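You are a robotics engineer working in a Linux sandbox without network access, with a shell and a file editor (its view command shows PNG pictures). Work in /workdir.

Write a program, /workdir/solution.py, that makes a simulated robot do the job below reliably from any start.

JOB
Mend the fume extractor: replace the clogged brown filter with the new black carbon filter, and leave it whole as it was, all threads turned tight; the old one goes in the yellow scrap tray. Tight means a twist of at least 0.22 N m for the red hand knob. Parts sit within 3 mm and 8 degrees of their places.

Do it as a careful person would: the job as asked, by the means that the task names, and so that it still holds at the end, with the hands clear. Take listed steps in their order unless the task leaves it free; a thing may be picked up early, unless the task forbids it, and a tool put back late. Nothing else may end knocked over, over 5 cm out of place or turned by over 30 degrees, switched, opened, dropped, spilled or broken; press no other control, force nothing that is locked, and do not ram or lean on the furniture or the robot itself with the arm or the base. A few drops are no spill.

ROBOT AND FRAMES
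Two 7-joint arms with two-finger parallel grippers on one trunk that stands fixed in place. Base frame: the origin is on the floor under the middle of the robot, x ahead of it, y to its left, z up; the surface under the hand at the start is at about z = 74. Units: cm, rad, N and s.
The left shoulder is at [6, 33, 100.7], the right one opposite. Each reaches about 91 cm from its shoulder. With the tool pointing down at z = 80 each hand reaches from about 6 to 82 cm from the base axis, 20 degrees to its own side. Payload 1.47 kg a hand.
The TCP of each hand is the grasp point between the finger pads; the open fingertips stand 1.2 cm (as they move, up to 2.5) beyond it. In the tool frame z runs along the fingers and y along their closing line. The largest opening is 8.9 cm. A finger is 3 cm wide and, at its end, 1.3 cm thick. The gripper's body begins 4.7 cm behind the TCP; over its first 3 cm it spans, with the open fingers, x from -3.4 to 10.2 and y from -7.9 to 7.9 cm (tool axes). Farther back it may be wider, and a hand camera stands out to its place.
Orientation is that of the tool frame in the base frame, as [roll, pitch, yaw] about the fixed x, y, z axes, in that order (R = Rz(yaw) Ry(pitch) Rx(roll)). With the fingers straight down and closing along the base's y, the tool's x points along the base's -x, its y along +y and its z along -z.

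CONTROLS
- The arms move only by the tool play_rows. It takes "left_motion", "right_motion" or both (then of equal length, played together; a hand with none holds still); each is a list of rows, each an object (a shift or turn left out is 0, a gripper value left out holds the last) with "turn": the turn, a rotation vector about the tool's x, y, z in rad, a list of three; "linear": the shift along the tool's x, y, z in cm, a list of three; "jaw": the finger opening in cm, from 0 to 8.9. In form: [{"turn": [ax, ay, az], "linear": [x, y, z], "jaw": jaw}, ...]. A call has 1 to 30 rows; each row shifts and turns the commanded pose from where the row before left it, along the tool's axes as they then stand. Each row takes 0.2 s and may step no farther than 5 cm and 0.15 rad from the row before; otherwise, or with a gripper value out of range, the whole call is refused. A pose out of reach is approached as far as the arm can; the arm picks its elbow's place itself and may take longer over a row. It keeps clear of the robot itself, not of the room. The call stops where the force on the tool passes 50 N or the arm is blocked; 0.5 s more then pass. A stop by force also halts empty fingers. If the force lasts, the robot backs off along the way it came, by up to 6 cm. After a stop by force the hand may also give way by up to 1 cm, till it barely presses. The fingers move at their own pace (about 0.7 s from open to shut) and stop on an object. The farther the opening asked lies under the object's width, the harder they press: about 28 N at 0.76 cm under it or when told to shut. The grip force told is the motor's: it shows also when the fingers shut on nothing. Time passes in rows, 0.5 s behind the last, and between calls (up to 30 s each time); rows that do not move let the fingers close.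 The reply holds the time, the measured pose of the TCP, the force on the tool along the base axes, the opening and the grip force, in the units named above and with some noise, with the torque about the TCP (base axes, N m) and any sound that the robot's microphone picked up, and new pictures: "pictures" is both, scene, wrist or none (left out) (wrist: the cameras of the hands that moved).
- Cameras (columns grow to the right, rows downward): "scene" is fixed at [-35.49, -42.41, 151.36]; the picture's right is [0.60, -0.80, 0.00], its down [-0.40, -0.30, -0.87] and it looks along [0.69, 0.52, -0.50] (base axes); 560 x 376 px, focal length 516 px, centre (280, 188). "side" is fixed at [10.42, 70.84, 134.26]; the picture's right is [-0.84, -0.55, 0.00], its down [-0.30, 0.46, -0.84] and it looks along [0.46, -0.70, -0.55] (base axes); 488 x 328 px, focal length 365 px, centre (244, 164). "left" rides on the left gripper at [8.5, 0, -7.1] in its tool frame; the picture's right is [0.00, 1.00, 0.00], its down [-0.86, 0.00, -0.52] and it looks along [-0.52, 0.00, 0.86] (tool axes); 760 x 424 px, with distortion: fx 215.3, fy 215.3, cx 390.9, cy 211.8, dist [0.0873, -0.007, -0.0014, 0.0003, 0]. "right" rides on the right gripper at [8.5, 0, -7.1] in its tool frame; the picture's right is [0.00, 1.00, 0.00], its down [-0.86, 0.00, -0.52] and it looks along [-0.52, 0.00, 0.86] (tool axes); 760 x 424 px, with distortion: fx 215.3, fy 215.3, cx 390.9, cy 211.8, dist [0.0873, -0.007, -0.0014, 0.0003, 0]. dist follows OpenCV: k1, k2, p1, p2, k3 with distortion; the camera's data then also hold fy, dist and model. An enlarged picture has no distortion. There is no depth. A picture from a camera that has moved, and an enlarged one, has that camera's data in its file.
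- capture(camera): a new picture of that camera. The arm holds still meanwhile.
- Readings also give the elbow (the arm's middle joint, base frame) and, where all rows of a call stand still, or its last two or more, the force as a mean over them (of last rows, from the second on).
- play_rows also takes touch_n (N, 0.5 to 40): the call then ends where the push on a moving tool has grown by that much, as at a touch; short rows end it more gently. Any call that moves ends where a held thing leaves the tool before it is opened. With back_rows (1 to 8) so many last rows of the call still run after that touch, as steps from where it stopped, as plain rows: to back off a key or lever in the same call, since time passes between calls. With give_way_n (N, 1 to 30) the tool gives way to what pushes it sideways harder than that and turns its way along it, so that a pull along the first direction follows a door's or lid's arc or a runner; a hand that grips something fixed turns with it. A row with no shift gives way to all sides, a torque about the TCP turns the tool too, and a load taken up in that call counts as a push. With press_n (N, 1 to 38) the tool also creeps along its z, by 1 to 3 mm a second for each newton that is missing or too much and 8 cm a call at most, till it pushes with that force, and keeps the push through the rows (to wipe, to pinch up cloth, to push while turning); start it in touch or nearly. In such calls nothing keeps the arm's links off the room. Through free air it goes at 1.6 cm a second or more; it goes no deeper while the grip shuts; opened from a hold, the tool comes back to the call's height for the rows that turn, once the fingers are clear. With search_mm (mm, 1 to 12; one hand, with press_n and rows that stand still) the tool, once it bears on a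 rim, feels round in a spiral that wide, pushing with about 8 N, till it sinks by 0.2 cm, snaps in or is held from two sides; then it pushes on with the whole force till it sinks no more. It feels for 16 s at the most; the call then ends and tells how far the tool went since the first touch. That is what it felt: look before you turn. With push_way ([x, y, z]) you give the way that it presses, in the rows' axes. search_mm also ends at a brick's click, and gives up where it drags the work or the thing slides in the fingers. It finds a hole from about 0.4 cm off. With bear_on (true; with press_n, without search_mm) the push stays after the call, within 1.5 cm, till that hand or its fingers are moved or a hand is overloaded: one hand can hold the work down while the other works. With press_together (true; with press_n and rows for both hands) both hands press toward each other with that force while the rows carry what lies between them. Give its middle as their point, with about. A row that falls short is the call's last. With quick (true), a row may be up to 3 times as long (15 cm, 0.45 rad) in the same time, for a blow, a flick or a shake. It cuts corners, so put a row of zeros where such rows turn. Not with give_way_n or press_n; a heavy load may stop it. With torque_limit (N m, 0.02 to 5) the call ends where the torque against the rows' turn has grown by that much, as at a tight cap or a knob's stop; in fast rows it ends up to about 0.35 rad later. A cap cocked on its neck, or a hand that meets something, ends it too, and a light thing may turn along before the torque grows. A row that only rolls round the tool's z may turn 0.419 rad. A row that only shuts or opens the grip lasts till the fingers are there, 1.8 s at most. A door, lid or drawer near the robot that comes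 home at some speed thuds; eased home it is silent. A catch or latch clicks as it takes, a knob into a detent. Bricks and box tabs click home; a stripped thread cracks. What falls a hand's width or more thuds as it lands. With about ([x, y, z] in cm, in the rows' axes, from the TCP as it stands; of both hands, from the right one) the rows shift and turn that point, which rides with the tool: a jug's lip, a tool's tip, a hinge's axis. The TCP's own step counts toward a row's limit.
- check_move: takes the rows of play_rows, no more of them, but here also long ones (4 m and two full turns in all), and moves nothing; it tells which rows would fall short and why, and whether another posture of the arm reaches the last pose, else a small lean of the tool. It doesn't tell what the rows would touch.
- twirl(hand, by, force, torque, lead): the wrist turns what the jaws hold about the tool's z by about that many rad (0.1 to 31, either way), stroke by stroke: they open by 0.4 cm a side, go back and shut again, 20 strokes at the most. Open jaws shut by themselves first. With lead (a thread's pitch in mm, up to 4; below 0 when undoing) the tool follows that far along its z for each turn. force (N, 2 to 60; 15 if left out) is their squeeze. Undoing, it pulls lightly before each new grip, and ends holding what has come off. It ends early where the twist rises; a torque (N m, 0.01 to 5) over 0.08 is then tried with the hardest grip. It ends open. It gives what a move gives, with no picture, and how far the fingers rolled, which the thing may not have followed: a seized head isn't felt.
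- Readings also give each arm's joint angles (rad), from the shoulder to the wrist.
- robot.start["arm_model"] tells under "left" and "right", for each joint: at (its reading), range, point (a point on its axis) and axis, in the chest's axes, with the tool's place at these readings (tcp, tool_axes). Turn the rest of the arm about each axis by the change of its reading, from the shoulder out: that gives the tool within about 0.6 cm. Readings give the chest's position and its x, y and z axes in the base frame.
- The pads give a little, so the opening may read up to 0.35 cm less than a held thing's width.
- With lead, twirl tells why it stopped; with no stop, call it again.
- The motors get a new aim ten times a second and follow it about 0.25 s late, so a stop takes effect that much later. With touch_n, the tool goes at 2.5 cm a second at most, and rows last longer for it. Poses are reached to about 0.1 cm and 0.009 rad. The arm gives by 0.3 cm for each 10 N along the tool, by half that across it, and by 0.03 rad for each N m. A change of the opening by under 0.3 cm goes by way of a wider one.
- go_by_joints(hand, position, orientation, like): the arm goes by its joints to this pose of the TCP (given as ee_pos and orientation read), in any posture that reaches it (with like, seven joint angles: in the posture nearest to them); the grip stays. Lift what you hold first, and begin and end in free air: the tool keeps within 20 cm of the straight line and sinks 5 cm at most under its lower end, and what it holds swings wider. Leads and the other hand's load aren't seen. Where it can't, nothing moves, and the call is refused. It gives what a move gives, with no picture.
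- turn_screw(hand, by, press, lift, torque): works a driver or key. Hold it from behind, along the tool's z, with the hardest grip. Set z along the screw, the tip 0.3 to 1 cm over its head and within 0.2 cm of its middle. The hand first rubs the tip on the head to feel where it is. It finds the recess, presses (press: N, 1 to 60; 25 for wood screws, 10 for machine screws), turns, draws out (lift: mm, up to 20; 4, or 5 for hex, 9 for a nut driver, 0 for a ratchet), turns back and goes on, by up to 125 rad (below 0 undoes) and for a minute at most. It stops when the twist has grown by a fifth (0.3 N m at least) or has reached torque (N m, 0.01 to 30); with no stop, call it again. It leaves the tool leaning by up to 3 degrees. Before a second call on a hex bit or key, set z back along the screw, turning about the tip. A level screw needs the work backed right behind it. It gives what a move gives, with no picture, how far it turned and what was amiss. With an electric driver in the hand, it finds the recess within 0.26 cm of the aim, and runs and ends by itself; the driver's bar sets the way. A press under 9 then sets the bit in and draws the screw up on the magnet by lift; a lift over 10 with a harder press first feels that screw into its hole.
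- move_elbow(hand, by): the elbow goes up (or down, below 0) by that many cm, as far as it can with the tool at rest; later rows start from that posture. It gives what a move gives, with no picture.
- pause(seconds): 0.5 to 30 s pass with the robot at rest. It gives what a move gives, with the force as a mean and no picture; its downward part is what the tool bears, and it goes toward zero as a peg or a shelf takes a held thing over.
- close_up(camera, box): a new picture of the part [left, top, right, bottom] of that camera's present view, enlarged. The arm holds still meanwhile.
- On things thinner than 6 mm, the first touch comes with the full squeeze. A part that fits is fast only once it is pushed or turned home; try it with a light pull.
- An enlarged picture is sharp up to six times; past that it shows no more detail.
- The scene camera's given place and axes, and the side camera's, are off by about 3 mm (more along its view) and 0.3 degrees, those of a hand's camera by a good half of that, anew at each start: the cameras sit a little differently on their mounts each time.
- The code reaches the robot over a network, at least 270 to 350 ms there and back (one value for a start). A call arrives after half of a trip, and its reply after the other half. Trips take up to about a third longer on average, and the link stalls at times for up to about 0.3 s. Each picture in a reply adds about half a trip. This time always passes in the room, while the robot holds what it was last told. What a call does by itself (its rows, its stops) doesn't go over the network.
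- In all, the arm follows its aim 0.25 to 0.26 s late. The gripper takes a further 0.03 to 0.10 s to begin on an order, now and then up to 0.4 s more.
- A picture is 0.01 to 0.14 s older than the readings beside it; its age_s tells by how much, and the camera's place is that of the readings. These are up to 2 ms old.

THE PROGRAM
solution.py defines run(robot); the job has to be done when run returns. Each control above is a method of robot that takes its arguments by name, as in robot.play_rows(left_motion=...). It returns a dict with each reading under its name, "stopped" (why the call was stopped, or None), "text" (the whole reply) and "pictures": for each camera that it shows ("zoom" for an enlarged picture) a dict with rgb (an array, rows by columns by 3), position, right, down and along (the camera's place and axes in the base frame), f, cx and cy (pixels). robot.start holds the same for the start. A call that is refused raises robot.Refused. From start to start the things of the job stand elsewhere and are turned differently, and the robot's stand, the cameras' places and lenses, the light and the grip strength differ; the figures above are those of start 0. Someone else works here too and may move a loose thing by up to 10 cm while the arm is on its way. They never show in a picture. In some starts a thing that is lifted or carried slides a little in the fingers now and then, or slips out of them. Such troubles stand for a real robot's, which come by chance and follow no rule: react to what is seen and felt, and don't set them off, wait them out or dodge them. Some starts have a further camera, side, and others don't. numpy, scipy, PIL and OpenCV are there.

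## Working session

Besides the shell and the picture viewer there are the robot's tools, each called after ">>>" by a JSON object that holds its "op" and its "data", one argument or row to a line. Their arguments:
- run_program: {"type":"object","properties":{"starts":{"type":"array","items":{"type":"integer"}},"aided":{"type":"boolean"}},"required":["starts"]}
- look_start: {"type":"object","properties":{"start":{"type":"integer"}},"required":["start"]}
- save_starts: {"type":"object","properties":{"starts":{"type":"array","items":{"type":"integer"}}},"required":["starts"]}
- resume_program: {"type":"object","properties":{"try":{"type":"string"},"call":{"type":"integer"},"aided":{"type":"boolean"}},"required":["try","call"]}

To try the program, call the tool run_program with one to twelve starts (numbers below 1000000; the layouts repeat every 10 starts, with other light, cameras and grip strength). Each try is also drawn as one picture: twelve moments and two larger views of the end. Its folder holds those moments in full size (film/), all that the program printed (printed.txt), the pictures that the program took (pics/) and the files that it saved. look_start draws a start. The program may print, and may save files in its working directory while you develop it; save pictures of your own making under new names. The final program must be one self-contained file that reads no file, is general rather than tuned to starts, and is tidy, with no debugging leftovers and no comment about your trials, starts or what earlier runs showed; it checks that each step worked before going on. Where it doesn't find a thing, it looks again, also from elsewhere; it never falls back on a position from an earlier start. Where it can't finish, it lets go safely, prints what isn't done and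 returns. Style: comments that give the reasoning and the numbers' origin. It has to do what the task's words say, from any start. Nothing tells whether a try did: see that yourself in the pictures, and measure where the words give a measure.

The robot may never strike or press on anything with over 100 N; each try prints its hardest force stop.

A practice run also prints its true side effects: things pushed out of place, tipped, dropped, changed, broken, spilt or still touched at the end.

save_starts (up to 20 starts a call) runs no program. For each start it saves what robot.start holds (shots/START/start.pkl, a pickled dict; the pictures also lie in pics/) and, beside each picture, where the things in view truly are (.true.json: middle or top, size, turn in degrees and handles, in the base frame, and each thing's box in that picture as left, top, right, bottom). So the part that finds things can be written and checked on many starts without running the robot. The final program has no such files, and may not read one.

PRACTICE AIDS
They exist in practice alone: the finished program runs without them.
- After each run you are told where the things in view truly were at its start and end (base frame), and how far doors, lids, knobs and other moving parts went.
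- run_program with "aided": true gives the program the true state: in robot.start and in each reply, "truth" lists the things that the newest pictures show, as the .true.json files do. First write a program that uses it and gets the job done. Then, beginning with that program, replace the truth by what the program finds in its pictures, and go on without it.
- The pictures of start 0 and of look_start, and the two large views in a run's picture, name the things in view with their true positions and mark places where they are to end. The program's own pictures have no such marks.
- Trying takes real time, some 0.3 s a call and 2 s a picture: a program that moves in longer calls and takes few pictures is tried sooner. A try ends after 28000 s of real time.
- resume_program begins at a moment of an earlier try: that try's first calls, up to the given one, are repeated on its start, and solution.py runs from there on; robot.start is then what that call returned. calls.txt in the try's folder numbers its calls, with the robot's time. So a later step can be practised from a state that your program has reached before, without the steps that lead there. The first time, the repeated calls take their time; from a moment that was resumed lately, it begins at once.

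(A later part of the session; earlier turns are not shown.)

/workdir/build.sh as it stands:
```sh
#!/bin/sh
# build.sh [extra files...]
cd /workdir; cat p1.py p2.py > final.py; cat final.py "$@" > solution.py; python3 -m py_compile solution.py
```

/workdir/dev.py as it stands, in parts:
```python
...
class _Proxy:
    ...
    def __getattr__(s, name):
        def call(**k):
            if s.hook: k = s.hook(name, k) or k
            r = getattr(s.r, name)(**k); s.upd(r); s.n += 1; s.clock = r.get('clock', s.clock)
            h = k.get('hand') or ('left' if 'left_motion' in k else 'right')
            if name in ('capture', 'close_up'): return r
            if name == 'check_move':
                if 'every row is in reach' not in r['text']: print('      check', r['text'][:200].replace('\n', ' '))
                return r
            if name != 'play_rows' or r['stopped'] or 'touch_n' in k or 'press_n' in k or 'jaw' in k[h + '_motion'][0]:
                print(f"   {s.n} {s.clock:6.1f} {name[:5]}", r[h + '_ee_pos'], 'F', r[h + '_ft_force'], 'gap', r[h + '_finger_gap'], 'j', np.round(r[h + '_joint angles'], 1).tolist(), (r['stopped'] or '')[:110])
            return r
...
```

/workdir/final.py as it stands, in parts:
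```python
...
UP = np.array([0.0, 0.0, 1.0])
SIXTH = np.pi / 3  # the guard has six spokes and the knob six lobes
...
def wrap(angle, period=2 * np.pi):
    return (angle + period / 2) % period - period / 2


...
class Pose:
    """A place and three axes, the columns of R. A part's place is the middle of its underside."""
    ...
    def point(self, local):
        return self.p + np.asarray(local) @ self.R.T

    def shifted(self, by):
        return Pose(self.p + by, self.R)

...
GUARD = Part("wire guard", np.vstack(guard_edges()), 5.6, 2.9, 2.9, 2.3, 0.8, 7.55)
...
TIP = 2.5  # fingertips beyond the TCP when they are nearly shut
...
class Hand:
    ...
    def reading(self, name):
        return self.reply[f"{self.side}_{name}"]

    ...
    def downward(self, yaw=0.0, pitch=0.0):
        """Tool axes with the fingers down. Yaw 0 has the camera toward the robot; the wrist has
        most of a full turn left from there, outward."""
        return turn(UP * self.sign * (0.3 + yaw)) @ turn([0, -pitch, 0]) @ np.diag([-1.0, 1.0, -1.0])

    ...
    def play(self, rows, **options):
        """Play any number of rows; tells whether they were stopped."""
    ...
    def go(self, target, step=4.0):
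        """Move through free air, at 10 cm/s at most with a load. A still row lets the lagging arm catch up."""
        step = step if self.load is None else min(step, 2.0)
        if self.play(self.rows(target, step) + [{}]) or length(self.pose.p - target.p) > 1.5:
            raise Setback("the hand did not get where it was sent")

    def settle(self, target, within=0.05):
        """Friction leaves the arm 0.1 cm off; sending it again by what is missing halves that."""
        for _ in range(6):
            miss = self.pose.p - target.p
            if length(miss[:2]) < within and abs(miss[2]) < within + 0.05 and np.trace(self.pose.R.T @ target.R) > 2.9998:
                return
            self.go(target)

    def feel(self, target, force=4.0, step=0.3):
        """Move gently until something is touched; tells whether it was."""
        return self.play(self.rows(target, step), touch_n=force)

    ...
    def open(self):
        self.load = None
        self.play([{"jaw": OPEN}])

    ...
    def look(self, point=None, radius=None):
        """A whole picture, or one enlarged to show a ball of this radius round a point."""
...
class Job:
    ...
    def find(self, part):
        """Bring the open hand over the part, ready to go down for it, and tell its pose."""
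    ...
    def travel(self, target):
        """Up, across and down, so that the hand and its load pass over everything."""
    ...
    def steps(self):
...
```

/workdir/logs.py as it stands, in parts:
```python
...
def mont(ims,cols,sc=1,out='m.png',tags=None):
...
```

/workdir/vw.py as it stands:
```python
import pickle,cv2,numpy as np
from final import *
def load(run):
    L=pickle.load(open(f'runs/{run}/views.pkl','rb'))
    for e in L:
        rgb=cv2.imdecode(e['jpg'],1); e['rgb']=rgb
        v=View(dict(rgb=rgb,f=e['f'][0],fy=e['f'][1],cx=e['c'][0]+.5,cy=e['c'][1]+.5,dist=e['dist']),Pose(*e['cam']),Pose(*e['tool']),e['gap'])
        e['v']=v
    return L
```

>>> {"op": "run_program", "data": {
  "starts": [30,31,32,33,34,35,36,37,38,39,40,41],
  "aided": true
}}

```text
start 30: the program ran to its end; ended at 641 s after 200 calls; force stops 0; side effects: none; picture: runs/010_start30/film.png
truly, at the start (base frame, cm): black carbon filter middle [47.7, -1.9, 75.3], turned 130.0 degrees; wire guard middle [60.5, 11.0, 83.0], turned -90.0 degrees; red hand knob middle [60.5, 11.0, 85.5], turned -90.0 degrees; clogged brown filter middle [60.5, 11.0, 81.9], turned -90.0 degrees; fume scrap top [46.5, 27.5, 74.4], turned -90.0 degrees; yellow scrap tray middle [46.5, 27.5, 75.5], turned -90.0 degrees; brown probe block middle [39.7, -20.5, 75.2], turned -84.0 degrees; brown probe block middle [39.7, -25.3, 75.2], turned -90.0 degrees; brown probe block middle [39.7, -30.1, 75.2], turned -83.0 degrees; clear press plate middle [48.5, -30.0, 75.6], turned -90.0 degrees; white end stop middle [58.0, -23.0, 75.6], turned -90.0 degrees; brown probe block middle [39.7, -34.9, 75.2], turned -96.0 degrees
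truly, at the end (base frame, cm): black carbon filter middle [60.6, 11.0, 81.9], turned 130.0 degrees; wire guard middle [60.5, 10.9, 83.0], turned -90.0 degrees; red hand knob middle [60.5, 11.0, 85.4], turned 54.0 degrees; clogged brown filter middle [46.5, 27.7, 75.7], turned -90.0 degrees; fume scrap top [46.5, 27.5, 74.4], turned -90.0 degrees; yellow scrap tray middle [46.5, 27.5, 75.5], turned -90.0 degrees; brown probe block middle [39.7, -44.5, 75.2], turned -92.0 degrees; brown probe block middle [39.7, -39.7, 75.2], turned -89.0 degrees; brown probe block middle [39.7, -34.9, 75.2], turned -96.0 degrees; leaflet middle [82.0, 10.9, 87.3], turned -102.0 degrees; brown probe block middle [39.7, -30.1, 75.2], turned -83.0 degrees; sample strip middle [48.5, -51.5, 75.5], turned -90.0 degrees; brown probe block middle [39.7, -25.3, 75.2], turned -90.0 degrees; brown probe block middle [39.7, -20.5, 75.2], turned -84.0 degrees; clear press plate middle [48.5, -30.0, 75.6], turned -90.0 degrees
Done: the black filter is in, the knob is tight and the brown filter lies in the tray.

start 31: the program ran to its end; ended at 719 s after 223 calls; force stops 0; side effects: none; picture: runs/010_start31/film.png
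truly, at the start (base frame, cm): black carbon filter middle [42.2, -21.0, 75.3], turned 21.0 degrees; wire guard middle [55.5, -4.0, 83.0], turned -90.0 degrees; red hand knob middle [55.5, -4.0, 85.5], turned -90.0 degrees; clogged brown filter middle [55.5, -4.0, 81.9], turned -90.0 degrees; fume scrap top [41.5, 12.5, 74.4], turned -90.0 degrees; yellow scrap tray middle [41.5, 12.5, 75.5], turned -90.0 degrees; brown probe block middle [34.7, -35.5, 75.2], turned -84.0 degrees; brown probe block middle [34.7, -40.3, 75.2], turned -90.0 degrees
truly, at the end (base frame, cm): black carbon filter middle [55.4, -4.0, 81.9], turned 21.0 degrees; wire guard middle [55.5, -3.9, 83.0], turned -90.0 degrees; red hand knob middle [55.5, -4.0, 85.4], turned -111.0 degrees; clogged brown filter middle [41.5, 12.7, 75.7], turned -89.0 degrees; fume scrap top [41.5, 12.5, 74.4], turned -90.0 degrees; yellow scrap tray middle [41.5, 12.5, 75.5], turned -90.0 degrees; leaflet middle [79.0, -10.9, 87.3], turned -96.0 degrees; brown probe block middle [34.7, -35.5, 75.2], turned -84.0 degrees
Done: the black filter is in, the knob is tight and the brown filter lies in the tray.

start 32: the program ran to its end; ended at 915 s after 353 calls; force stops 0; side effects: none; picture: runs/010_start32/film.png
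truly, at the start (base frame, cm): black carbon filter middle [43.8, -11.2, 75.3], turned 147.0 degrees; wire guard middle [60.5, 6.0, 83.0], turned -90.0 degrees; red hand knob middle [60.5, 6.0, 85.5], turned -90.0 degrees; clogged brown filter middle [60.5, 6.0, 81.9], turned -90.0 degrees; fume scrap top [46.5, 22.5, 74.4], turned -90.0 degrees; yellow scrap tray middle [46.5, 22.5, 75.5], turned -90.0 degrees; brown probe block middle [39.7, -25.5, 75.2], turned -84.0 degrees; brown probe block middle [39.7, -30.3, 75.2], turned -90.0 degrees; brown probe block middle [39.7, -35.1, 75.2], turned -83.0 degrees; clear press plate middle [48.5, -35.0, 75.6], turned -90.0 degrees; white end stop middle [58.0, -28.0, 75.6], turned -90.0 degrees; brown probe block middle [39.7, -39.9, 75.2], turned -96.0 degrees
truly, at the end (base frame, cm): black carbon filter middle [60.6, 6.0, 81.9], turned 147.0 degrees; wire guard middle [60.5, 6.0, 83.0], turned 30.0 degrees; red hand knob middle [60.5, 6.0, 85.4], turned 54.0 degrees; clogged brown filter middle [46.7, 22.8, 75.7], turned -90.0 degrees; fume scrap top [46.5, 22.5, 74.4], turned -90.0 degrees; yellow scrap tray middle [46.5, 22.5, 75.5], turned -90.0 degrees; brown probe block middle [39.7, -44.7, 75.2], turned -89.0 degrees; brown probe block middle [39.7, -49.5, 75.2], turned -92.0 degrees; brown probe block middle [39.7, -39.9, 75.2], turned -96.0 degrees; brown probe block middle [39.7, -35.1, 75.2], turned -83.0 degrees; brown probe block middle [39.7, -30.3, 75.2], turned -90.0 degrees; clear press plate middle [48.5, -35.0, 75.6], turned -90.0 degrees; sample strip middle [48.5, -56.5, 75.5], turned -90.0 degrees; brown probe block middle [39.7, -25.5, 75.2], turned -84.0 degrees; leaflet middle [85.6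, 4.2, 87.3], turned -81.0 degrees
Trying again: the wire guard slipped out of the fingers.
Trying again: the wire guard slipped out of the fingers.
Trying again: the wire guard slipped out of the fingers.
Trying again: the wire guard slipped out of the fingers.
Trying again: the wire guard slipped out of the fingers.
Done: the black filter is in, the knob is tight and the brown filter lies in the tray.

start 33: the program ran to its end; ended at 695 s after 231 calls; force stops 0; side effects: none; picture: runs/010_start33/film.png
truly, at the start (base frame, cm): black carbon filter middle [46.8, -7.8, 75.3], turned -49.0 degrees; wire guard middle [55.5, 6.0, 83.0], turned -90.0 degrees; red hand knob middle [55.5, 6.0, 85.5], turned -90.0 degrees; clogged brown filter middle [55.5, 6.0, 81.9], turned -90.0 degrees; fume scrap top [41.5, 22.5, 74.4], turned -90.0 degrees; yellow scrap tray middle [41.5, 22.5, 75.5], turned -90.0 degrees; brown probe block middle [34.7, -25.5, 75.2], turned -84.0 degrees; white end stop middle [53.0, -28.0, 75.6], turned -90.0 degrees; brown probe block middle [34.7, -30.3, 75.2], turned -90.0 degrees; white end stop middle [61.2, -29.0, 75.6], turned 90.0 degrees; clear press plate middle [43.5, -35.0, 75.6], turned -90.0 degrees; brown probe block middle [34.7, -35.1, 75.2], turned -83.0 degrees; leaflet middle [76.1, 8.0, 87.3], turned -84.0 degrees; brown probe block middle [34.7, -39.9, 75.2], turned -96.0 degrees
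truly, at the end (base frame, cm): black carbon filter middle [55.5, 6.0, 81.9], turned -49.0 degrees; wire guard middle [55.6, 6.0, 83.0], turned -90.0 degrees; red hand knob middle [55.5, 6.0, 85.4], turned 29.0 degrees; clogged brown filter middle [41.5, 22.8, 75.7], turned -90.0 degrees; fume scrap top [41.5, 22.5, 74.4], turned -90.0 degrees; yellow scrap tray middle [41.5, 22.5, 75.5], turned -90.0 degrees; brown probe block middle [34.7, -44.7, 75.2], turned -89.0 degrees; brown probe block middle [34.7, -49.5, 75.2], turned -92.0 degrees; brown probe block middle [34.7, -39.9, 75.2], turned -96.0 degrees; brown probe block middle [34.7, -35.1, 75.2], turned -83.0 degrees; leaflet middle [76.1, 8.0, 87.3], turned -84.0 degrees; brown probe block middle [34.7, -30.3, 75.2], turned -90.0 degrees; clear press plate middle [43.5, -35.0, 75.6], turned -90.0 degrees; sample strip middle [43.5, -56.5, 75.5], turned -90.0 degrees; brown probe block middle [34.7, -25.5, 75.2], turned -84.0 degrees
Trying again: the wire guard slipped out of the fingers.
Done: the black filter is in, the knob is tight and the brown filter lies in the tray.

start 34: the program ran to its end; ended at 682 s after 221 calls; force stops 0; side effects: none; picture: runs/010_start34/film.png
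truly, at the start (base frame, cm): black carbon filter middle [55.6, -19.8, 75.3], turned 151.0 degrees; wire guard middle [65.5, -4.0, 83.0], turned -90.0 degrees; red hand knob middle [65.5, -4.0, 85.5], turned -90.0 degrees; clogged brown filter middle [65.5, -4.0, 81.9], turned -90.0 degrees; fume scrap top [51.5, 12.5, 74.4], turned -90.0 degrees; brown probe block middle [44.7, -35.5, 75.2], turned -84.0 degrees; yellow scrap tray middle [51.5, 12.5, 75.5], turned -90.0 degrees; brown probe block middle [44.7, -40.3, 75.2], turned -90.0 degrees
truly, at the end (base frame, cm): black carbon filter middle [65.5, -4.0, 81.9], turned 152.0 degrees; wire guard middle [65.6, -4.0, 83.0], turned -91.0 degrees; red hand knob middle [65.5, -4.0, 85.4], turned -129.0 degrees; clogged brown filter middle [51.6, 12.5, 75.7], turned -90.0 degrees; fume scrap top [51.5, 12.5, 74.4], turned -90.0 degrees; yellow scrap tray middle [51.5, 12.5, 75.5], turned -90.0 degrees; leaflet middle [86.6, -7.8, 87.3], turned -101.0 degrees; brown probe block middle [44.7, -35.5, 75.2], turned -84.0 degrees
Trying again: the wire guard slipped out of the fingers.
Done: the black filter is in, the knob is tight and the brown filter lies in the tray.

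start 35: the program ran to its end; ended at 684 s after 228 calls; force stops 0; side effects: none; picture: runs/010_start35/film.png
truly, at the start (base frame, cm): black carbon filter middle [52.7, 1.2, 75.3], turned 111.0 degrees; wire guard middle [65.5, 11.0, 83.0], turned -90.0 degrees; red hand knob middle [65.5, 11.0, 85.5], turned -90.0 degrees; clogged brown filter middle [65.5, 11.0, 81.9], turned -90.0 degrees; fume scrap top [51.5, 27.5, 74.4], turned -90.0 degrees; brown probe block middle [44.7, -20.5, 75.2], turned -84.0 degrees; yellow scrap tray middle [51.5, 27.5, 75.5], turned -90.0 degrees; brown probe block middle [44.7, -25.3, 75.2], turned -90.0 degrees; brown probe block middle [44.7, -30.1, 75.2], turned -83.0 degrees; clear press plate middle [53.5, -30.0, 75.6], turned -90.0 degrees; brown probe block middle [44.7, -34.9, 75.2], turned -96.0 degrees; white end stop middle [63.0, -23.0, 75.6], turned -90.0 degrees
truly, at the end (base frame, cm): black carbon filter middle [65.6, 10.9, 81.9], turned 113.0 degrees; wire guard middle [65.6, 11.0, 83.0], turned -90.0 degrees; red hand knob middle [65.5, 11.0, 85.4], turned 53.0 degrees; clogged brown filter middle [51.6, 27.6, 75.7], turned -91.0 degrees; fume scrap top [51.5, 27.5, 74.4], turned -90.0 degrees; yellow scrap tray middle [51.5, 27.5, 75.5], turned -90.0 degrees; leaflet middle [85.2, 5.3, 87.3], turned -96.0 degrees; brown probe block middle [44.7, -44.5, 75.2], turned -92.0 degrees; brown probe block middle [44.7, -39.7, 75.2], turned -89.0 degrees; brown probe block middle [44.7, -34.9, 75.2], turned -96.0 degrees; brown probe block middle [44.7, -30.1, 75.2], turned -83.0 degrees; brown probe block middle [44.7, -20.5, 75.2], turned -84.0 degrees; sample strip middle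 [53.5, -51.5, 75.5], turned -90.0 degrees; brown probe block middle [44.7, -25.3, 75.2], turned -90.0 degrees
Done: the black filter is in, the knob is tight and the brown filter lies in the tray.

start 36: the program ran to its end; ended at 678 s after 221 calls; force stops 0; side effects: none; picture: runs/010_start36/film.png
truly, at the start (base frame, cm): black carbon filter middle [42.8, -2.3, 75.3], turned 72.0 degrees; wire guard middle [55.5, 6.0, 83.0], turned -90.0 degrees; red hand knob middle [55.5, 6.0, 85.5], turned -90.0 degrees; clogged brown filter middle [55.5, 6.0, 81.9], turned -90.0 degrees; fume scrap top [41.5, 22.5, 74.4], turned -90.0 degrees; yellow scrap tray middle [41.5, 22.5, 75.5], turned -90.0 degrees; brown probe block middle [34.7, -25.5, 75.2], turned -84.0 degrees; brown probe block middle [34.7, -30.3, 75.2], turned -90.0 degrees; white end stop middle [53.0, -28.0, 75.6], turned -90.0 degrees; clear press plate middle [43.5, -35.0, 75.6], turned -90.0 degrees; brown probe block middle [34.7, -35.1, 75.2], turned -83.0 degrees
truly, at the end (base frame, cm): black carbon filter middle [55.6, 6.0, 81.9], turned 72.0 degrees; wire guard middle [55.4, 6.1, 83.0], turned -90.0 degrees; red hand knob middle [55.5, 6.0, 85.4], turned 56.0 degrees; clogged brown filter middle [41.6, 22.6, 75.7], turned -90.0 degrees; fume scrap top [41.5, 22.5, 74.4], turned -90.0 degrees; yellow scrap tray middle [41.5, 22.5, 75.5], turned -90.0 degrees; brown probe block middle [34.7, -44.7, 75.2], turned -89.0 degrees; brown probe block middle [34.7, -49.5, 75.2], turned -92.0 degrees; brown probe block middle [34.7, -39.9, 75.2], turned -96.0 degrees; brown probe block middle [34.7, -35.1, 75.2], turned -83.0 degrees; brown probe block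 middle [34.7, -30.3, 75.2], turned -90.0 degrees; clear press plate middle [43.5, -35.0, 75.6], turned -90.0 degrees; sample strip middle [43.5, -56.5, 75.5], turned -90.0 degrees; leaflet middle [78.2, 5.1, 87.3], turned -89.0 degrees; brown probe block middle [34.7, -25.5, 75.2], turned -84.0 degrees
Done: the black filter is in, the knob is tight and the brown filter lies in the tray.

start 37: the program ran to its end; ended at 681 s after 224 calls; force stops 0; side effects: none; picture: runs/010_start37/film.png
truly, at the start (base frame, cm): black carbon filter middle [45.7, -9.6, 75.3], turned 133.0 degrees; wire guard middle [60.5, -4.0, 83.0], turned -90.0 degrees; red hand knob middle [60.5, -4.0, 85.5], turned -90.0 degrees; clogged brown filter middle [60.5, -4.0, 81.9], turned -90.0 degrees; fume scrap top [46.5, 12.5, 74.4], turned -90.0 degrees; brown probe block middle [39.7, -35.5, 75.2], turned -84.0 degrees; brown probe block middle [39.7, -40.3, 75.2], turned -90.0 degrees; yellow scrap tray middle [46.5, 12.5, 75.5], turned -90.0 degrees; white end stop middle [58.0, -38.0, 75.6], turned -90.0 degrees; clear press plate middle [48.5, -45.0, 75.6], turned -90.0 degrees; brown probe block middle [39.7, -45.1, 75.2], turned -83.0 degrees; brown probe block middle [39.7, -49.9, 75.2], turned -96.0 degrees; white end stop middle [66.2, -39.0, 75.6], turned 90.0 degrees; brown probe block middle [39.7, -54.7, 75.2], turned -89.0 degrees
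truly, at the end (base frame, cm): black carbon filter middle [60.6, -4.0, 81.9], turned 132.0 degrees; wire guard middle [60.5, -4.0, 83.0], turned -89.0 degrees; red hand knob middle [60.5, -4.0, 85.4], turned -128.0 degrees; clogged brown filter middle [46.7, 12.6, 75.7], turned -90.0 degrees; fume scrap top [46.5, 12.5, 74.4], turned -90.0 degrees; yellow scrap tray middle [46.5, 12.5, 75.5], turned -90.0 degrees; brown probe block middle [39.7, -35.5, 75.2], turned -84.0 degrees; leaflet middle [87.3, -5.1, 87.3], turned -78.0 degrees
Done: the black filter is in, the knob is tight and the brown filter lies in the tray.

start 38: the program ran to its end; ended at 784 s after 254 calls; force stops 0; side effects: none; picture: runs/010_start38/film.png
truly, at the start (base frame, cm): black carbon filter middle [43.0, -20.6, 75.3], turned 82.0 degrees; wire guard middle [60.5, -9.0, 83.0], turned -90.0 degrees; red hand knob middle [60.5, -9.0, 85.5], turned -90.0 degrees; clogged brown filter middle [60.5, -9.0, 81.9], turned -90.0 degrees; fume scrap top [46.5, 7.5, 74.4], turned -90.0 degrees; brown probe block middle [39.7, -40.5, 75.2], turned -84.0 degrees; brown probe block middle [39.7, -45.3, 75.2], turned -90.0 degrees; brown probe block middle [39.7, -50.1, 75.2], turned -83.0 degrees; white end stop middle [58.0, -43.0, 75.6], turned -90.0 degrees; yellow scrap tray middle [46.5, 7.5, 75.5], turned -90.0 degrees; clear press plate middle [48.5, -50.0, 75.6], turned -90.0 degrees; brown probe block middle [39.7, -54.9, 75.2], turned -96.0 degrees
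truly, at the end (base frame, cm): black carbon filter middle [60.5, -9.1, 81.9], turned 83.0 degrees; wire guard middle [60.5, -8.9, 83.0], turned -90.0 degrees; red hand knob middle [60.5, -9.0, 85.4], turned -17.0 degrees; clogged brown filter middle [46.3, 7.4, 75.7], turned -90.0 degrees; fume scrap top [46.5, 7.5, 74.4], turned -90.0 degrees; yellow scrap tray middle [46.5, 7.5, 75.5], turned -90.0 degrees; leaflet middle [79.8, -17.8, 87.3], turned -89.0 degrees; brown probe block middle [39.7, -40.5, 75.2], turned -84.0 degrees
Done: the black filter is in, the knob is tight and the brown filter lies in the tray.

start 39: the program ran to its end; ended at 731 s after 251 calls; force stops 0; side effects: none; picture: runs/010_start39/film.png
truly, at the start (base frame, cm): black carbon filter middle [51.6, -22.7, 75.3], turned 94.0 degrees; wire guard middle [60.5, -4.0, 83.0], turned -90.0 degrees; red hand knob middle [60.5, -4.0, 85.5], turned -90.0 degrees; clogged brown filter middle [60.5, -4.0, 81.9], turned -90.0 degrees; fume scrap top [46.5, 12.5, 74.4], turned -90.0 degrees; brown probe block middle [39.7, -35.5, 75.2], turned -84.0 degrees; brown probe block middle [39.7, -40.3, 75.2], turned -90.0 degrees; yellow scrap tray middle [46.5, 12.5, 75.5], turned -90.0 degrees; white end stop middle [58.0, -38.0, 75.6], turned -90.0 degrees; brown probe block middle [39.7, -45.1, 75.2], turned -83.0 degrees; clear press plate middle [48.5, -45.0, 75.6], turned -90.0 degrees; brown probe block middle [39.7, -49.9, 75.2], turned -96.0 degrees; white end stop middle [66.2, -39.0, 75.6], turned 90.0 degrees
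truly, at the end (base frame, cm): black carbon filter middle [60.5, -3.9, 81.9], turned 92.0 degrees; wire guard middle [60.5, -4.0, 83.0], turned -90.0 degrees; red hand knob middle [60.5, -4.0, 85.4], turned -133.0 degrees; clogged brown filter middle [46.5, 12.6, 75.7], turned -90.0 degrees; fume scrap top [46.5, 12.5, 74.4], turned -90.0 degrees; yellow scrap tray middle [46.5, 12.5, 75.5], turned -90.0 degrees; leaflet middle [83.6, -10.2, 87.3], turned -108.0 degrees; brown probe block middle [39.7, -35.5, 75.2], turned -84.0 degrees
Trying again: the wire guard slipped out of the fingers.
Done: the black filter is in, the knob is tight and the brown filter lies in the tray.

start 40: the program ran to its end; ended at 742 s after 261 calls; force stops 0; side effects: none; picture: runs/010_start40/film.png
truly, at the start (base frame, cm): black carbon filter middle [47.7, -1.9, 75.3], turned 130.0 degrees; wire guard middle [60.5, 11.0, 83.0], turned -90.0 degrees; red hand knob middle [60.5, 11.0, 85.5], turned -90.0 degrees; clogged brown filter middle [60.5, 11.0, 81.9], turned -90.0 degrees; fume scrap top [46.5, 27.5, 74.4], turned -90.0 degrees; brown probe block middle [39.7, -20.5, 75.2], turned -84.0 degrees; yellow scrap tray middle [46.5, 27.5, 75.5], turned -90.0 degrees; brown probe block middle [39.7, -25.3, 75.2], turned -90.0 degrees; brown probe block middle [39.7, -30.1, 75.2], turned -83.0 degrees; white end stop middle [58.0, -23.0, 75.6], turned -90.0 degrees; clear press plate middle [48.5, -30.0, 75.6], turned -90.0 degrees; brown probe block middle [39.7, -34.9, 75.2], turned -96.0 degrees
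truly, at the end (base frame, cm): black carbon filter middle [60.4, 11.0, 81.9], turned 126.0 degrees; wire guard middle [60.5, 11.0, 83.0], turned -88.0 degrees; red hand knob middle [60.5, 11.0, 85.4], turned -158.0 degrees; clogged brown filter middle [46.5, 27.6, 75.7], turned -90.0 degrees; fume scrap top [46.5, 27.5, 74.4], turned -90.0 degrees; yellow scrap tray middle [46.5, 27.5, 75.5], turned -90.0 degrees; brown probe block middle [39.7, -44.5, 75.2], turned -92.0 degrees; brown probe block middle [39.7, -39.7, 75.2], turned -89.0 degrees; brown probe block middle [39.7, -34.9, 75.2], turned -96.0 degrees; leaflet middle [82.0, 10.9, 87.3], turned -102.0 degrees; brown probe block middle [39.7, -30.1, 75.2], turned -83.0 degrees; sample strip middle [48.5, -51.5, 75.5], turned -90.0 degrees; brown probe block middle [39.7, -25.3, 75.2], turned -90.0 degrees; brown probe block middle [39.7, -20.5, 75.2], turned -84.0 degrees; clear press plate middle [48.5, -30.0, 75.6], turned -90.0 degrees
Trying again: the wire guard slipped out of the fingers.
Trying again: the wire guard slipped out of the fingers.
Done: the black filter is in, the knob is tight and the brown filter lies in the tray.

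start 41: the program ran to its end; ended at 674 s after 220 calls; force stops 0; side effects: none; picture: runs/010_start41/film.png
truly, at the start (base frame, cm): black carbon filter middle [42.2, -21.1, 75.3], turned 21.0 degrees; wire guard middle [55.5, -4.0, 83.0], turned -90.0 degrees; red hand knob middle [55.5, -4.0, 85.5], turned -90.0 degrees; clogged brown filter middle [55.5, -4.0, 81.9], turned -90.0 degrees; fume scrap top [41.5, 12.5, 74.4], turned -90.0 degrees; yellow scrap tray middle [41.5, 12.5, 75.5], turned -90.0 degrees; brown probe block middle [34.7, -35.5, 75.2], turned -84.0 degrees; brown probe block middle [34.7, -40.3, 75.2], turned -90.0 degrees; white end stop middle [53.0, -38.0, 75.6], turned -90.0 degrees; clear press plate middle [43.5, -45.0, 75.6], turned -90.0 degrees; brown probe block middle [34.7, -45.1, 75.2], turned -83.0 degrees; white end stop middle [61.2, -39.0, 75.6], turned 90.0 degrees
truly, at the end (base frame, cm): black carbon filter middle [55.6, -4.0, 81.9], turned 21.0 degrees; wire guard middle [55.6, -4.0, 83.0], turned -91.0 degrees; red hand knob middle [55.5, -4.0, 85.4], turned -134.0 degrees; clogged brown filter middle [41.7, 12.7, 75.7], turned -90.0 degrees; fume scrap top [41.5, 12.5, 74.4], turned -90.0 degrees; yellow scrap tray middle [41.5, 12.5, 75.5], turned -90.0 degrees; leaflet middle [79.0, -10.9, 87.3], turned -96.0 degrees; brown probe block middle [34.7, -35.5, 75.2], turned -84.0 degrees
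Done: the black filter is in, the knob is tight and the brown filter lies in the tray.
```

```bash
cd /workdir; for s in 32 33 34 39 40; do echo == $s; grep -B7 -A0 "^Trying" runs/010_start$s/trace.txt | cut -c1-190 | grep -v "^--" | grep -v "check_m"; done | head -90
```

```text
== 32
145  416.8 see black filter [60.5   5.98 82.02] tilt 0.0 spin -14  TRUE [60.6, 6.0, 81.9] 0 147.0
145  416.8 bring wire guard
149  422.5 survey tray [46.51 22.71 74.04] 90 [46.5, 22.5, 75.5]
153  427.6 see wire guard [43.01  6.09 75.44] tilt 0.0 spin -30  TRUE [43.0, 6.1, 75.4] 0 -90.0
153  427.6 pick wire guard
   156  432.0 play_ [43.08, 6.08, 78.64] F [0.8, 0.4, -0.3] gap 5.45 j [0.1, 0.3, 0.5, 2.3, -0.3, 0.6, -2.0] 
   159  435.5 play_ [42.98, 6.01, 78.57] F [-0.5, 0.2, -0.2] gap 2.28 j [0.1, 0.3, 0.5, 2.3, -0.3, 0.6, -2.0] 
Trying again: the wire guard slipped out of the fingers.
175  473.0 see wire guard [47.1   1.21 75.42] tilt 0.2 spin -30  TRUE [47.1, 1.2, 75.4] 0 -90.0
175  473.0 pick wire guard
   180  480.1 play_ [46.97, 1.18, 78.59] F [0.9, -0.1, 0.1] gap 5.53 j [0.2, 0.5, 0.5, 2.0, -0.3, 0.7, -2.0] 
   183  483.5 play_ [47.13, 1.24, 78.57] F [1.0, 0.0, 2.0] gap 2.27 j [0.2, 0.5, 0.5, 2.0, -0.3, 0.7, -2.0] 
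184  485.0 fit
185  485.0 check_grip held [ 0.09 -0.    4.56] [46.96  1.16 77.46] tilt 0.0 spin -31  TRUE [47.0, 1.2, 77.4] 0 -90.0
   187  488.4 play_ [47.09, 1.26, 91.17] F [-0.4, 0.4, 0.3] gap 0.01 j [0.2, 0.2, 0.5, 1.9, -0.2, 1.0, -2.1] stopped in row 7 (left hand): the held thing left the tool; the commanded pose is
Trying again: the wire guard slipped out of the fingers.
195  498.0 see wire guard [47.69  0.87 75.41] tilt 0.3 spin -28  TRUE [47.7, 0.8, 75.4] 0 -88.0
195  498.0 pick wire guard
   200  504.8 play_ [47.75, 1.0, 78.53] F [-0.2, -0.4, -0.2] gap 5.47 j [0.2, 0.5, 0.5, 2.0, -0.3, 0.7, -2.0] 
   203  508.4 play_ [47.64, 0.82, 78.56] F [-1.0, 0.3, 1.0] gap 2.32 j [0.2, 0.5, 0.5, 2.0, -0.3, 0.7, -2.0] 
204  510.0 fit
205  510.0 check_grip held [-0.01 -0.01  4.56] [47.64  0.87 77.4 ] tilt 0.0 spin -28  TRUE [47.7, 0.9, 77.3] 0 -88.0
   207  513.8 play_ [47.76, 0.8, 91.9] F [0.0, -0.1, -0.5] gap 0.03 j [0.2, 0.3, 0.6, 1.9, -0.2, 1.0, -2.1] stopped in row 7 (left hand): the held thing left the tool; the commanded pose is 
Trying again: the wire guard slipped out of the fingers.
214  522.2 see wire guard [47.02  0.5  75.44] tilt 0.1 spin 31  TRUE [47.0, 0.5, 75.4] 0 -89.0
214  522.2 pick wire guard
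   218  534.2 play_ [47.04, 0.46, 78.65] F [-0.7, 0.0, -0.2] gap 5.5 j [0.2, 0.5, 0.5, 2.0, -0.3, 0.7, -1.9] 
   220  536.5 play_ [47.04, 0.5, 78.64] F [-0.1, 0.1, -0.9] gap 2.28 j [0.2, 0.5, 0.5, 2.0, -0.3, 0.7, -1.9] 
221  538.0 fit
222  538.0 check_grip held [ 0.07 -0.02  4.61] [46.9   0.51 77.44] tilt 0.0 spin -29  TRUE [46.9, 0.5, 77.4] 0 -89.0
   225  543.7 play_ [55.74, 4.06, 91.62] F [1.3, 1.4, 0.0] gap 0.0 j [0.1, 0.4, 0.5, 1.7, -0.2, 1.1, -2.2] stopped in row 7 (left hand): the held thing left the tool; the commanded pose is n
Trying again: the wire guard slipped out of the fingers.
237  561.7 pick wire guard
   240  566.6 play_ [48.77, -0.41, 81.03] F [0.2, 0.6, 0.0] gap 5.47 j [0.5, 0.4, 0.4, 2.1, -1.3, 0.9, -1.0] 
   243  570.3 play_ [48.58, -0.63, 81.08] F [-0.5, -1.1, -0.3] gap 2.32 j [0.5, 0.4, 0.4, 2.1, -1.3, 0.9, -1.0] 
244  571.8 fit
245  571.8 check_grip held [-0.01  0.02  4.68] [5.052e+01 7.000e-02 8.065e+01] tilt 41.3 spin -60  TRUE [50.6, 0.1, 80.6] 42 -62.0
250  579.6 check_grip held [-0.07 -0.02  4.7 ] [60.55  5.93 88.  ] tilt 0.0 spin -28  TRUE [60.5, 5.9, 88.0] 1 -28.0
   252  584.3 play_ [60.37, 5.94, 89.83] F [-0.6, -0.6, 0.0] gap 0.0 j [0.1, 0.6, 0.4, 1.5, -0.2, 1.1, -1.7] stopped in row 8 (left hand): the held thing left the tool; the commanded pose is
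Trying again: the wire guard slipped out of the fingers.
== 33
71  298.5 see red hand knob [57.95 -7.7  74.97] tilt 0.0 spin 11  TRUE [57.9, -7.8, 75.0] 0 138.0
71  298.5 bring wire guard
74  304.7 survey tray [41.5  22.71 74.03] 90 [41.5, 22.5, 75.5]
77  308.8 see wire guard [55.53  6.01 83.01] tilt 0.2 spin -30  TRUE [55.5, 6.0, 83.0] 0 -90.0
77  308.8 pick wire guard
   79  312.9 play_ [55.61, 6.13, 86.2] F [0.0, 0.1, -0.3] gap 5.52 j [0.1, 0.5, 0.5, 1.8, -0.3, 1.0, -2.2] 
   83  317.7 play_ [55.55, 6.02, 86.17] F [0.1, 0.4, 1.6] gap 2.27 j [0.1, 0.5, 0.5, 1.8, -0.3, 0.9, -2.2] 
Trying again: the wire guard slipped out of the fingers.
== 34
65  287.1 survey tray [51.54 12.59 74.03] 0 [51.5, 12.5, 75.5]
68  291.3 see wire guard [65.58 -4.04 82.99] tilt 0.0 spin -30  TRUE [65.5, -4.0, 83.0] 0 -90.0
68  291.3 pick wire guard
   70  295.8 play_ [65.56, -4.13, 86.14] F [0.0, -0.6, 0.8] gap 5.48 j [0.1, 0.9, 0.6, 1.2, -0.4, 1.2, -2.2] 
   74  300.7 play_ [65.59, -4.09, 86.18] F [1.4, 0.1, 1.2] gap 2.28 j [0.1, 0.9, 0.6, 1.2, -0.4, 1.2, -2.2] 
75  302.7 park
76  302.7 check_grip held [-0.01 -0.01  4.65] [65.63 -4.09 87.56] tilt 0.0 spin -30  TRUE [65.6, -4.1, 87.6] 0 -90.0
Trying again: the wire guard slipped out of the fingers.
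== 39
154  439.1 bring wire guard
157  443.4 survey tray [46.5  12.62 74.16] 90 [46.5, 12.5, 75.5]
161  448.2 see wire guard [44.94 -6.08 75.53] tilt 0.0 spin -30  TRUE [44.9, -6.1, 75.4] 0 -90.0
161  448.2 pick wire guard
   165  453.7 play_ [44.91, -6.02, 78.72] F [0.6, -0.5, 0.1] gap 5.53 j [0.2, 0.3, 0.4, 2.2, -0.2, 0.6, -2.1] 
   167  456.4 play_ [44.9, -6.01, 78.74] F [0.5, 0.0, -0.4] gap 2.3 j [0.2, 0.3, 0.4, 2.2, -0.2, 0.6, -2.1] 
   168  458.2 play_ [44.8, -6.15, 80.64] F [-0.4, 0.1, 0.4] gap 0.01 j [0.2, 0.3, 0.4, 2.2, -0.2, 0.7, -2.1] stopped in row 3 (right hand): the held thing left the tool; the commanded pose i
Trying again: the wire guard slipped out of the fingers.
== 40
65  299.9 bring wire guard
69  308.6 survey tray [46.51 27.73 74.01] 0 [46.5, 27.5, 75.5]
72  312.7 see wire guard [60.5  11.   83.01] tilt 0.5 spin -30  TRUE [60.5, 11.0, 83.0] 0 -90.0
72  312.7 pick wire guard
   74  316.8 play_ [60.43, 10.83, 86.31] F [-0.6, 0.1, 0.0] gap 5.47 j [0.3, 0.5, 0.2, 1.7, -0.1, 1.0, -2.4] 
   82  327.2 play_ [60.52, 11.01, 86.18] F [-0.3, 0.0, 0.6] gap 2.27 j [0.2, 0.5, 0.2, 1.7, -0.1, 1.0, -2.4] 
   83  329.4 play_ [60.46, 10.89, 90.92] F [0.4, 0.6, -0.5] gap 0.0 j [0.2, 0.5, 0.2, 1.6, -0.1, 1.1, -2.4] stopped in row 6 (left hand): the held thing left the tool; the commanded pose is 
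Trying again: the wire guard slipped out of the fingers.
172  458.4 see wire guard [42.77 11.56 75.37] tilt 0.0 spin -30  TRUE [42.7, 11.5, 75.4] 0 -90.0
172  458.4 pick wire guard
   176  464.1 play_ [42.62, 11.6, 78.4] F [0.4, -0.2, -0.9] gap 5.52 j [0.1, 0.2, 0.4, 2.4, -0.2, 0.5, -2.2] 
   179  467.6 play_ [42.86, 11.57, 78.56] F [0.4, 0.3, 2.0] gap 2.26 j [0.1, 0.2, 0.4, 2.4, -0.1, 0.6, -2.2] 
180  469.1 fit
181  469.1 check_grip held [0.12 0.01 4.6 ] [42.69 11.49 77.36] tilt 0.0 spin -30  TRUE [42.7, 11.5, 77.3] 0 -91.0
   183  472.3 play_ [42.75, 11.47, 90.02] F [0.3, -1.0, 0.4] gap 0.0 j [0.1, -0.1, 0.4, 2.3, 0.0, 0.9, -2.3] stopped in row 7 (left hand): the held thing left the tool; the commanded pose is
Trying again: the wire guard slipped out of the fingers.
```

```bash
cd /workdir && for s in 30 31 32 33 34 35 36 37 38 39 40 41; do python3 - $s <<'E'
import sys,re
s=sys.argv[1]; out=s+' '
for l in open(f'runs/010_start{s}/trace.txt'):
    if ' pick ' in l: out+=' | '+l.split('pick ')[1][0:2]+':'
    m=re.search(r'held \[([^\]]*)\].*tilt (\S+)',l)
    if m:
        v=[float(x) for x in m.group(1).split()]; out+=f' {v[0]:.1f},{v[2]:.2f}'+(f'/{float(m.group(2)):.0f}' if float(m.group(2))>2 else '')
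    if l.startswith('Trying'): out+=' SLIP'
print(out)
E
done; grep -n "" runs/010_start33/calls.txt | sed -n '82,88p' | cut -c1-330
```

```text
30  | re: -0.1,2.72 | wi: 0.0,4.62 | br: 0.1,3.87 | bl: 0.0,3.86 0.0,3.86 0.0,3.86 | wi: 0.0,4.61 -0.0,4.67 -0.0,4.68 | re: -0.1,2.88 -0.0,2.87 -0.0,2.89
31  | re: -0.1,2.90 | wi: -0.2,4.65 | br: -0.1,3.75 | bl: 0.0,3.85 0.0,3.85 0.0,3.85 | wi: 0.0,4.69 -0.1,4.68 -0.1,4.68 | re: 0.0,2.77 0.1,2.75 0.1,2.74
32  | re: -0.1,2.79 | wi: -0.0,4.63 | br: 0.1,3.86 | bl: -0.1,3.80 -0.1,3.80 -0.1,3.80 | wi: SLIP | wi: 0.1,4.56 SLIP | wi: -0.0,4.56 SLIP | wi: 0.1,4.61 SLIP | wi: -0.0,4.68/41 -0.1,4.70 SLIP | wi: -0.0,4.61/27 -0.1,4.64 -0.1,4.65 | wi: 0.0,4.61 0.0,4.58 0.1,4.59 | re: -0.0,2.80 -0.1,2.30 -0.1,2.31
33  | re: -0.1,2.96 | wi: SLIP | wi: 0.0,4.63 | br: 0.1,3.91 | bl: -0.0,3.89 -0.0,3.89 -0.0,3.89 | wi: 0.0,4.62 -0.1,4.63 -0.1,4.63 | re: 0.0,2.88 0.1,2.76 0.1,2.81
34  | re: -0.2,2.90 | wi: -0.0,4.65 SLIP | br: 0.2,3.83 | bl: 0.0,3.72 0.1,3.72 0.1,3.72 | wi: 0.1,4.65 0.0,4.65 0.0,4.66 | re: 0.0,2.82 0.1,2.81 -0.1,2.88
35  | re: -0.1,2.85 | wi: -0.0,4.56 | br: -0.0,3.71 | bl: -0.0,3.76 -0.0,3.76 -0.0,3.76 -0.0,3.76 -0.0,3.76 -0.0,3.76 | wi: 0.0,4.52 -0.1,5.00 -0.1,5.00 | re: -0.1,2.74 0.0,2.71 0.0,2.69
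36  | re: -0.1,3.09/2 | wi: -0.0,4.64 | br: 0.1,3.83 | bl: -0.1,3.77 -0.1,3.77 -0.1,3.77 | wi: 0.1,4.61 0.0,4.62 0.0,4.63 | re: -0.0,2.90 0.0,2.88 0.0,2.88 -0.0,2.89 -0.0,2.89 -0.0,2.89
37  | re: 0.3,2.71 | wi: 0.1,4.62 | br: 0.1,3.84 | bl: 0.0,3.79 0.0,3.79 0.0,3.80 0.0,3.80 0.0,3.80 0.0,3.80 | wi: 0.1,4.58 0.1,4.61 0.1,4.60 | re: -0.0,2.80 -0.1,2.84 0.2,2.60
38  | re: -0.1,2.80 | wi: -0.1,4.68 | br: 0.0,3.85 | bl: 0.1,3.85 0.1,3.85 0.1,3.85 0.1,3.85 0.1,3.85 0.1,3.85 | wi: 0.1,4.67 -0.0,4.67 -0.1,4.69 | re: -0.1,2.89 0.0,2.84 0.0,2.84 0.0,2.84 0.0,2.84 -0.0,2.86
39  | re: -0.0,2.93 | wi: -0.1,4.55 | br: 0.1,3.85 | bl: 0.0,3.82 0.0,3.82 0.0,3.82 0.0,3.82 0.0,3.82 0.0,3.82 0.0,3.76 | wi: SLIP | wi: 0.1,4.55 -0.0,4.83 -0.0,4.79 | re: 0.0,2.77 0.0,2.78 0.0,2.79
40  | re: -0.2,3.08 | wi: SLIP | wi: -0.0,4.68 | br: 0.1,3.77 | bl: -0.1,3.76 -0.0,4.46 -0.0,4.45 | wi: 0.1,4.60 SLIP | wi: 0.0,4.60 -0.1,5.18 -0.1,5.19 | re: -0.1,2.80 0.1,2.68 -0.0,2.76
41  | re: 0.1,2.85 | wi: 0.1,4.62 | br: 0.0,3.85 | bl: 0.0,3.72 0.0,3.73 0.0,3.73 | wi: -0.0,4.49 -0.1,4.55 -0.1,4.55 | re: -0.1,2.87 0.0,2.83 -0.0,2.84
82:82 316.3 s play_rows
83:83 317.7 s play_rows
84:84 319.8 s play_rows
85:85 321.2 s play_rows
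86:86 323.5 s play_rows
87:87 324.7 s play_rows
88:88 325.0 s capture
```

```bash
cd /workdir && python3 - <<'E'
import vw,logs,numpy as np
ims=[];tags=[]
for run in ('010_start35','010_start40'):
    L=vw.load(run)
    C=[e for e in L if e['by']=='check_grip' and 2.1<e['gap']<2.5]
    for e in C:
        g=e['T'].get('wire guard')
        if g and np.linalg.norm(np.array(g['centre'])-e['tool'][0])<5 and len(ims)<8:
            ims.append(e['rgb']); tags.append(f"{run[-2:]} {e['n']} dz {e['tool'][0][2]-g['centre'][2]:.2f}")
print([i.shape for i in ims],tags)
logs.mont(ims[:4],2,1,tags=tags)
E
```

```text
[(422, 760, 3), (422, 760, 3), (422, 760, 3), (422, 760, 3), (422, 760, 3), (422, 760, 3), (422, 760, 3), (422, 760, 3)] ['35 81 dz 3.19', '35 166 dz 3.15', '35 171 dz 3.63', '35 174 dz 3.59', '40 98 dz 3.27', '40 181 dz 3.21', '40 200 dz 3.22', '40 205 dz 3.69']
```

View /workdir/m.png

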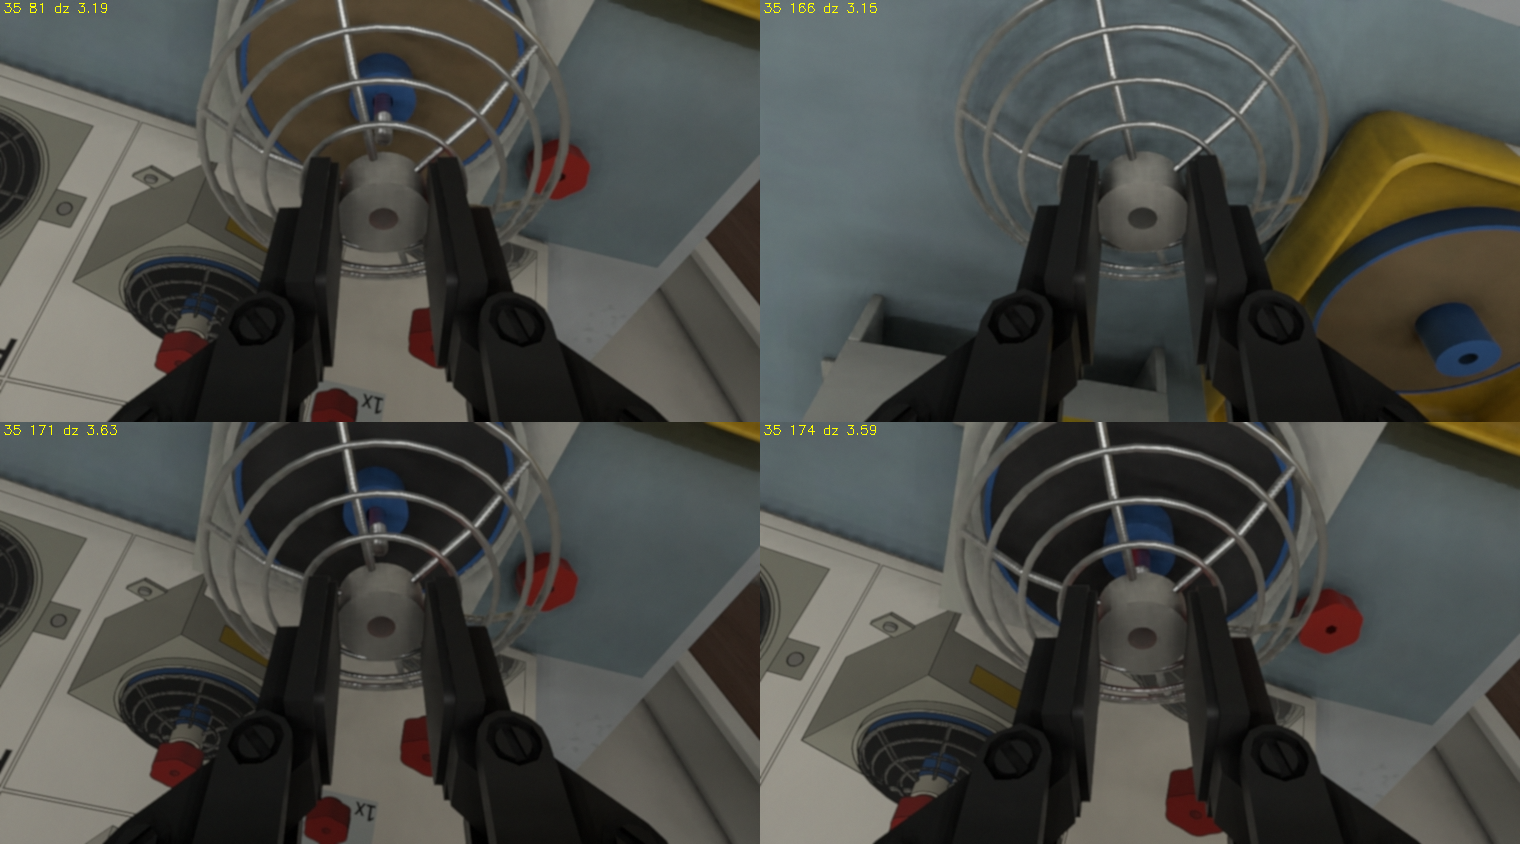

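```bash
cd /workdir && cat > ex1.py <<'E'


def _experiment(P):
    job = Job(P)
    for name, step in job.steps()[:4]: step()
    hand = job.hand
    def tool_for(pose, pitch, phase, depth):
        yaw = wrap(hand.sign * (pose.spin + phase) - 0.3, SIXTH)
        R = hand.downward(yaw, pitch)
        corner = np.array([-1.1 if pitch < -0.05 else 0, 0, TIP])
        return Pose(pose.point(UP * (2.9 - depth)) - R @ corner, R)
    for pitch, phase in ((0, 0), (0, SIXTH / 2), (-0.4, 0), (-0.75, 0), (-0.75, SIXTH / 2)):
        pose = job.find(GUARD)
        job.travel(tool_for(pose, pitch, phase, -3))
        hand.play([{'jaw': 2.9}])
        hand.settle(tool_for(pose, pitch, phase, 0.2))
        hand.play([{}, {}])
        t = hand.feel(tool_for(pose, pitch, phase, 2.2), 2.5, 0.1)
        hand.play([{}, {}, {}])
        c = hand.pose.point([-1.1 if pitch < -0.05 else 0, 0, TIP])
        print('! pitch', pitch, 'phase', round(phase, 2), t, 'depth', round(pose.p[2] + 2.9 - c[2], 2), np.round(c - pose.p, 2), hand.reading('ft_force'), 'gap', hand.reading('finger_gap'))
        hand.look(pose.point(UP * 2), 4)
        hand.go(hand.pose.shifted(UP * 4)); hand.open()
E
./build.sh dev.py ex1.py
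```

```text
(no output)
```

>>> {"op": "run_program", "data": {
  "starts": [31],
  "aided": true
}}

```text
start 31: the program ran to its end; ended at 451 s after 176 calls; force stops 0; side effects: none; picture: runs/011_start31/film.png
truly, at the start (base frame, cm): black carbon filter middle [42.2, -21.0, 75.3], turned 21.0 degrees; wire guard middle [55.5, -4.0, 83.0], turned -90.0 degrees; red hand knob middle [55.5, -4.0, 85.5], turned -90.0 degrees; clogged brown filter middle [55.5, -4.0, 81.9], turned -90.0 degrees; fume scrap top [41.5, 12.5, 74.4], turned -90.0 degrees; yellow scrap tray middle [41.5, 12.5, 75.5], turned -90.0 degrees; brown probe block middle [34.7, -35.5, 75.2], turned -84.0 degrees; brown probe block middle [34.7, -40.3, 75.2], turned -90.0 degrees
truly, at the end (base frame, cm): black carbon filter middle [42.2, -21.0, 75.3], turned 21.0 degrees; wire guard middle [38.5, -4.5, 75.4], turned -90.0 degrees; red hand knob middle [61.3, -17.2, 75.0], turned 62.0 degrees; clogged brown filter middle [55.5, -4.0, 81.9], turned -90.0 degrees; fume scrap top [41.5, 12.5, 74.4], turned -90.0 degrees; yellow scrap tray middle [41.5, 12.5, 75.5], turned -90.0 degrees; brown probe block middle [34.7, -35.5, 75.2], turned -84.0 degrees; brown probe block middle [34.7, -40.3, 75.2], turned -90.0 degrees; white end stop middle [53.0, -38.0, 75.6], turned -90.0 degrees; leaflet middle [79.0, -10.9, 87.3], turned -96.0 degrees; white end stop middle [61.2, -39.0, 75.6], turned 90.0 degrees; clear press plate middle [43.5, -45.0, 75.6], turned -90.0 degrees; brown probe block middle [34.7, -45.1, 75.2], turned -83.0 degrees
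! pitch
! pitch
! pitch
! pitch
! pitch
```

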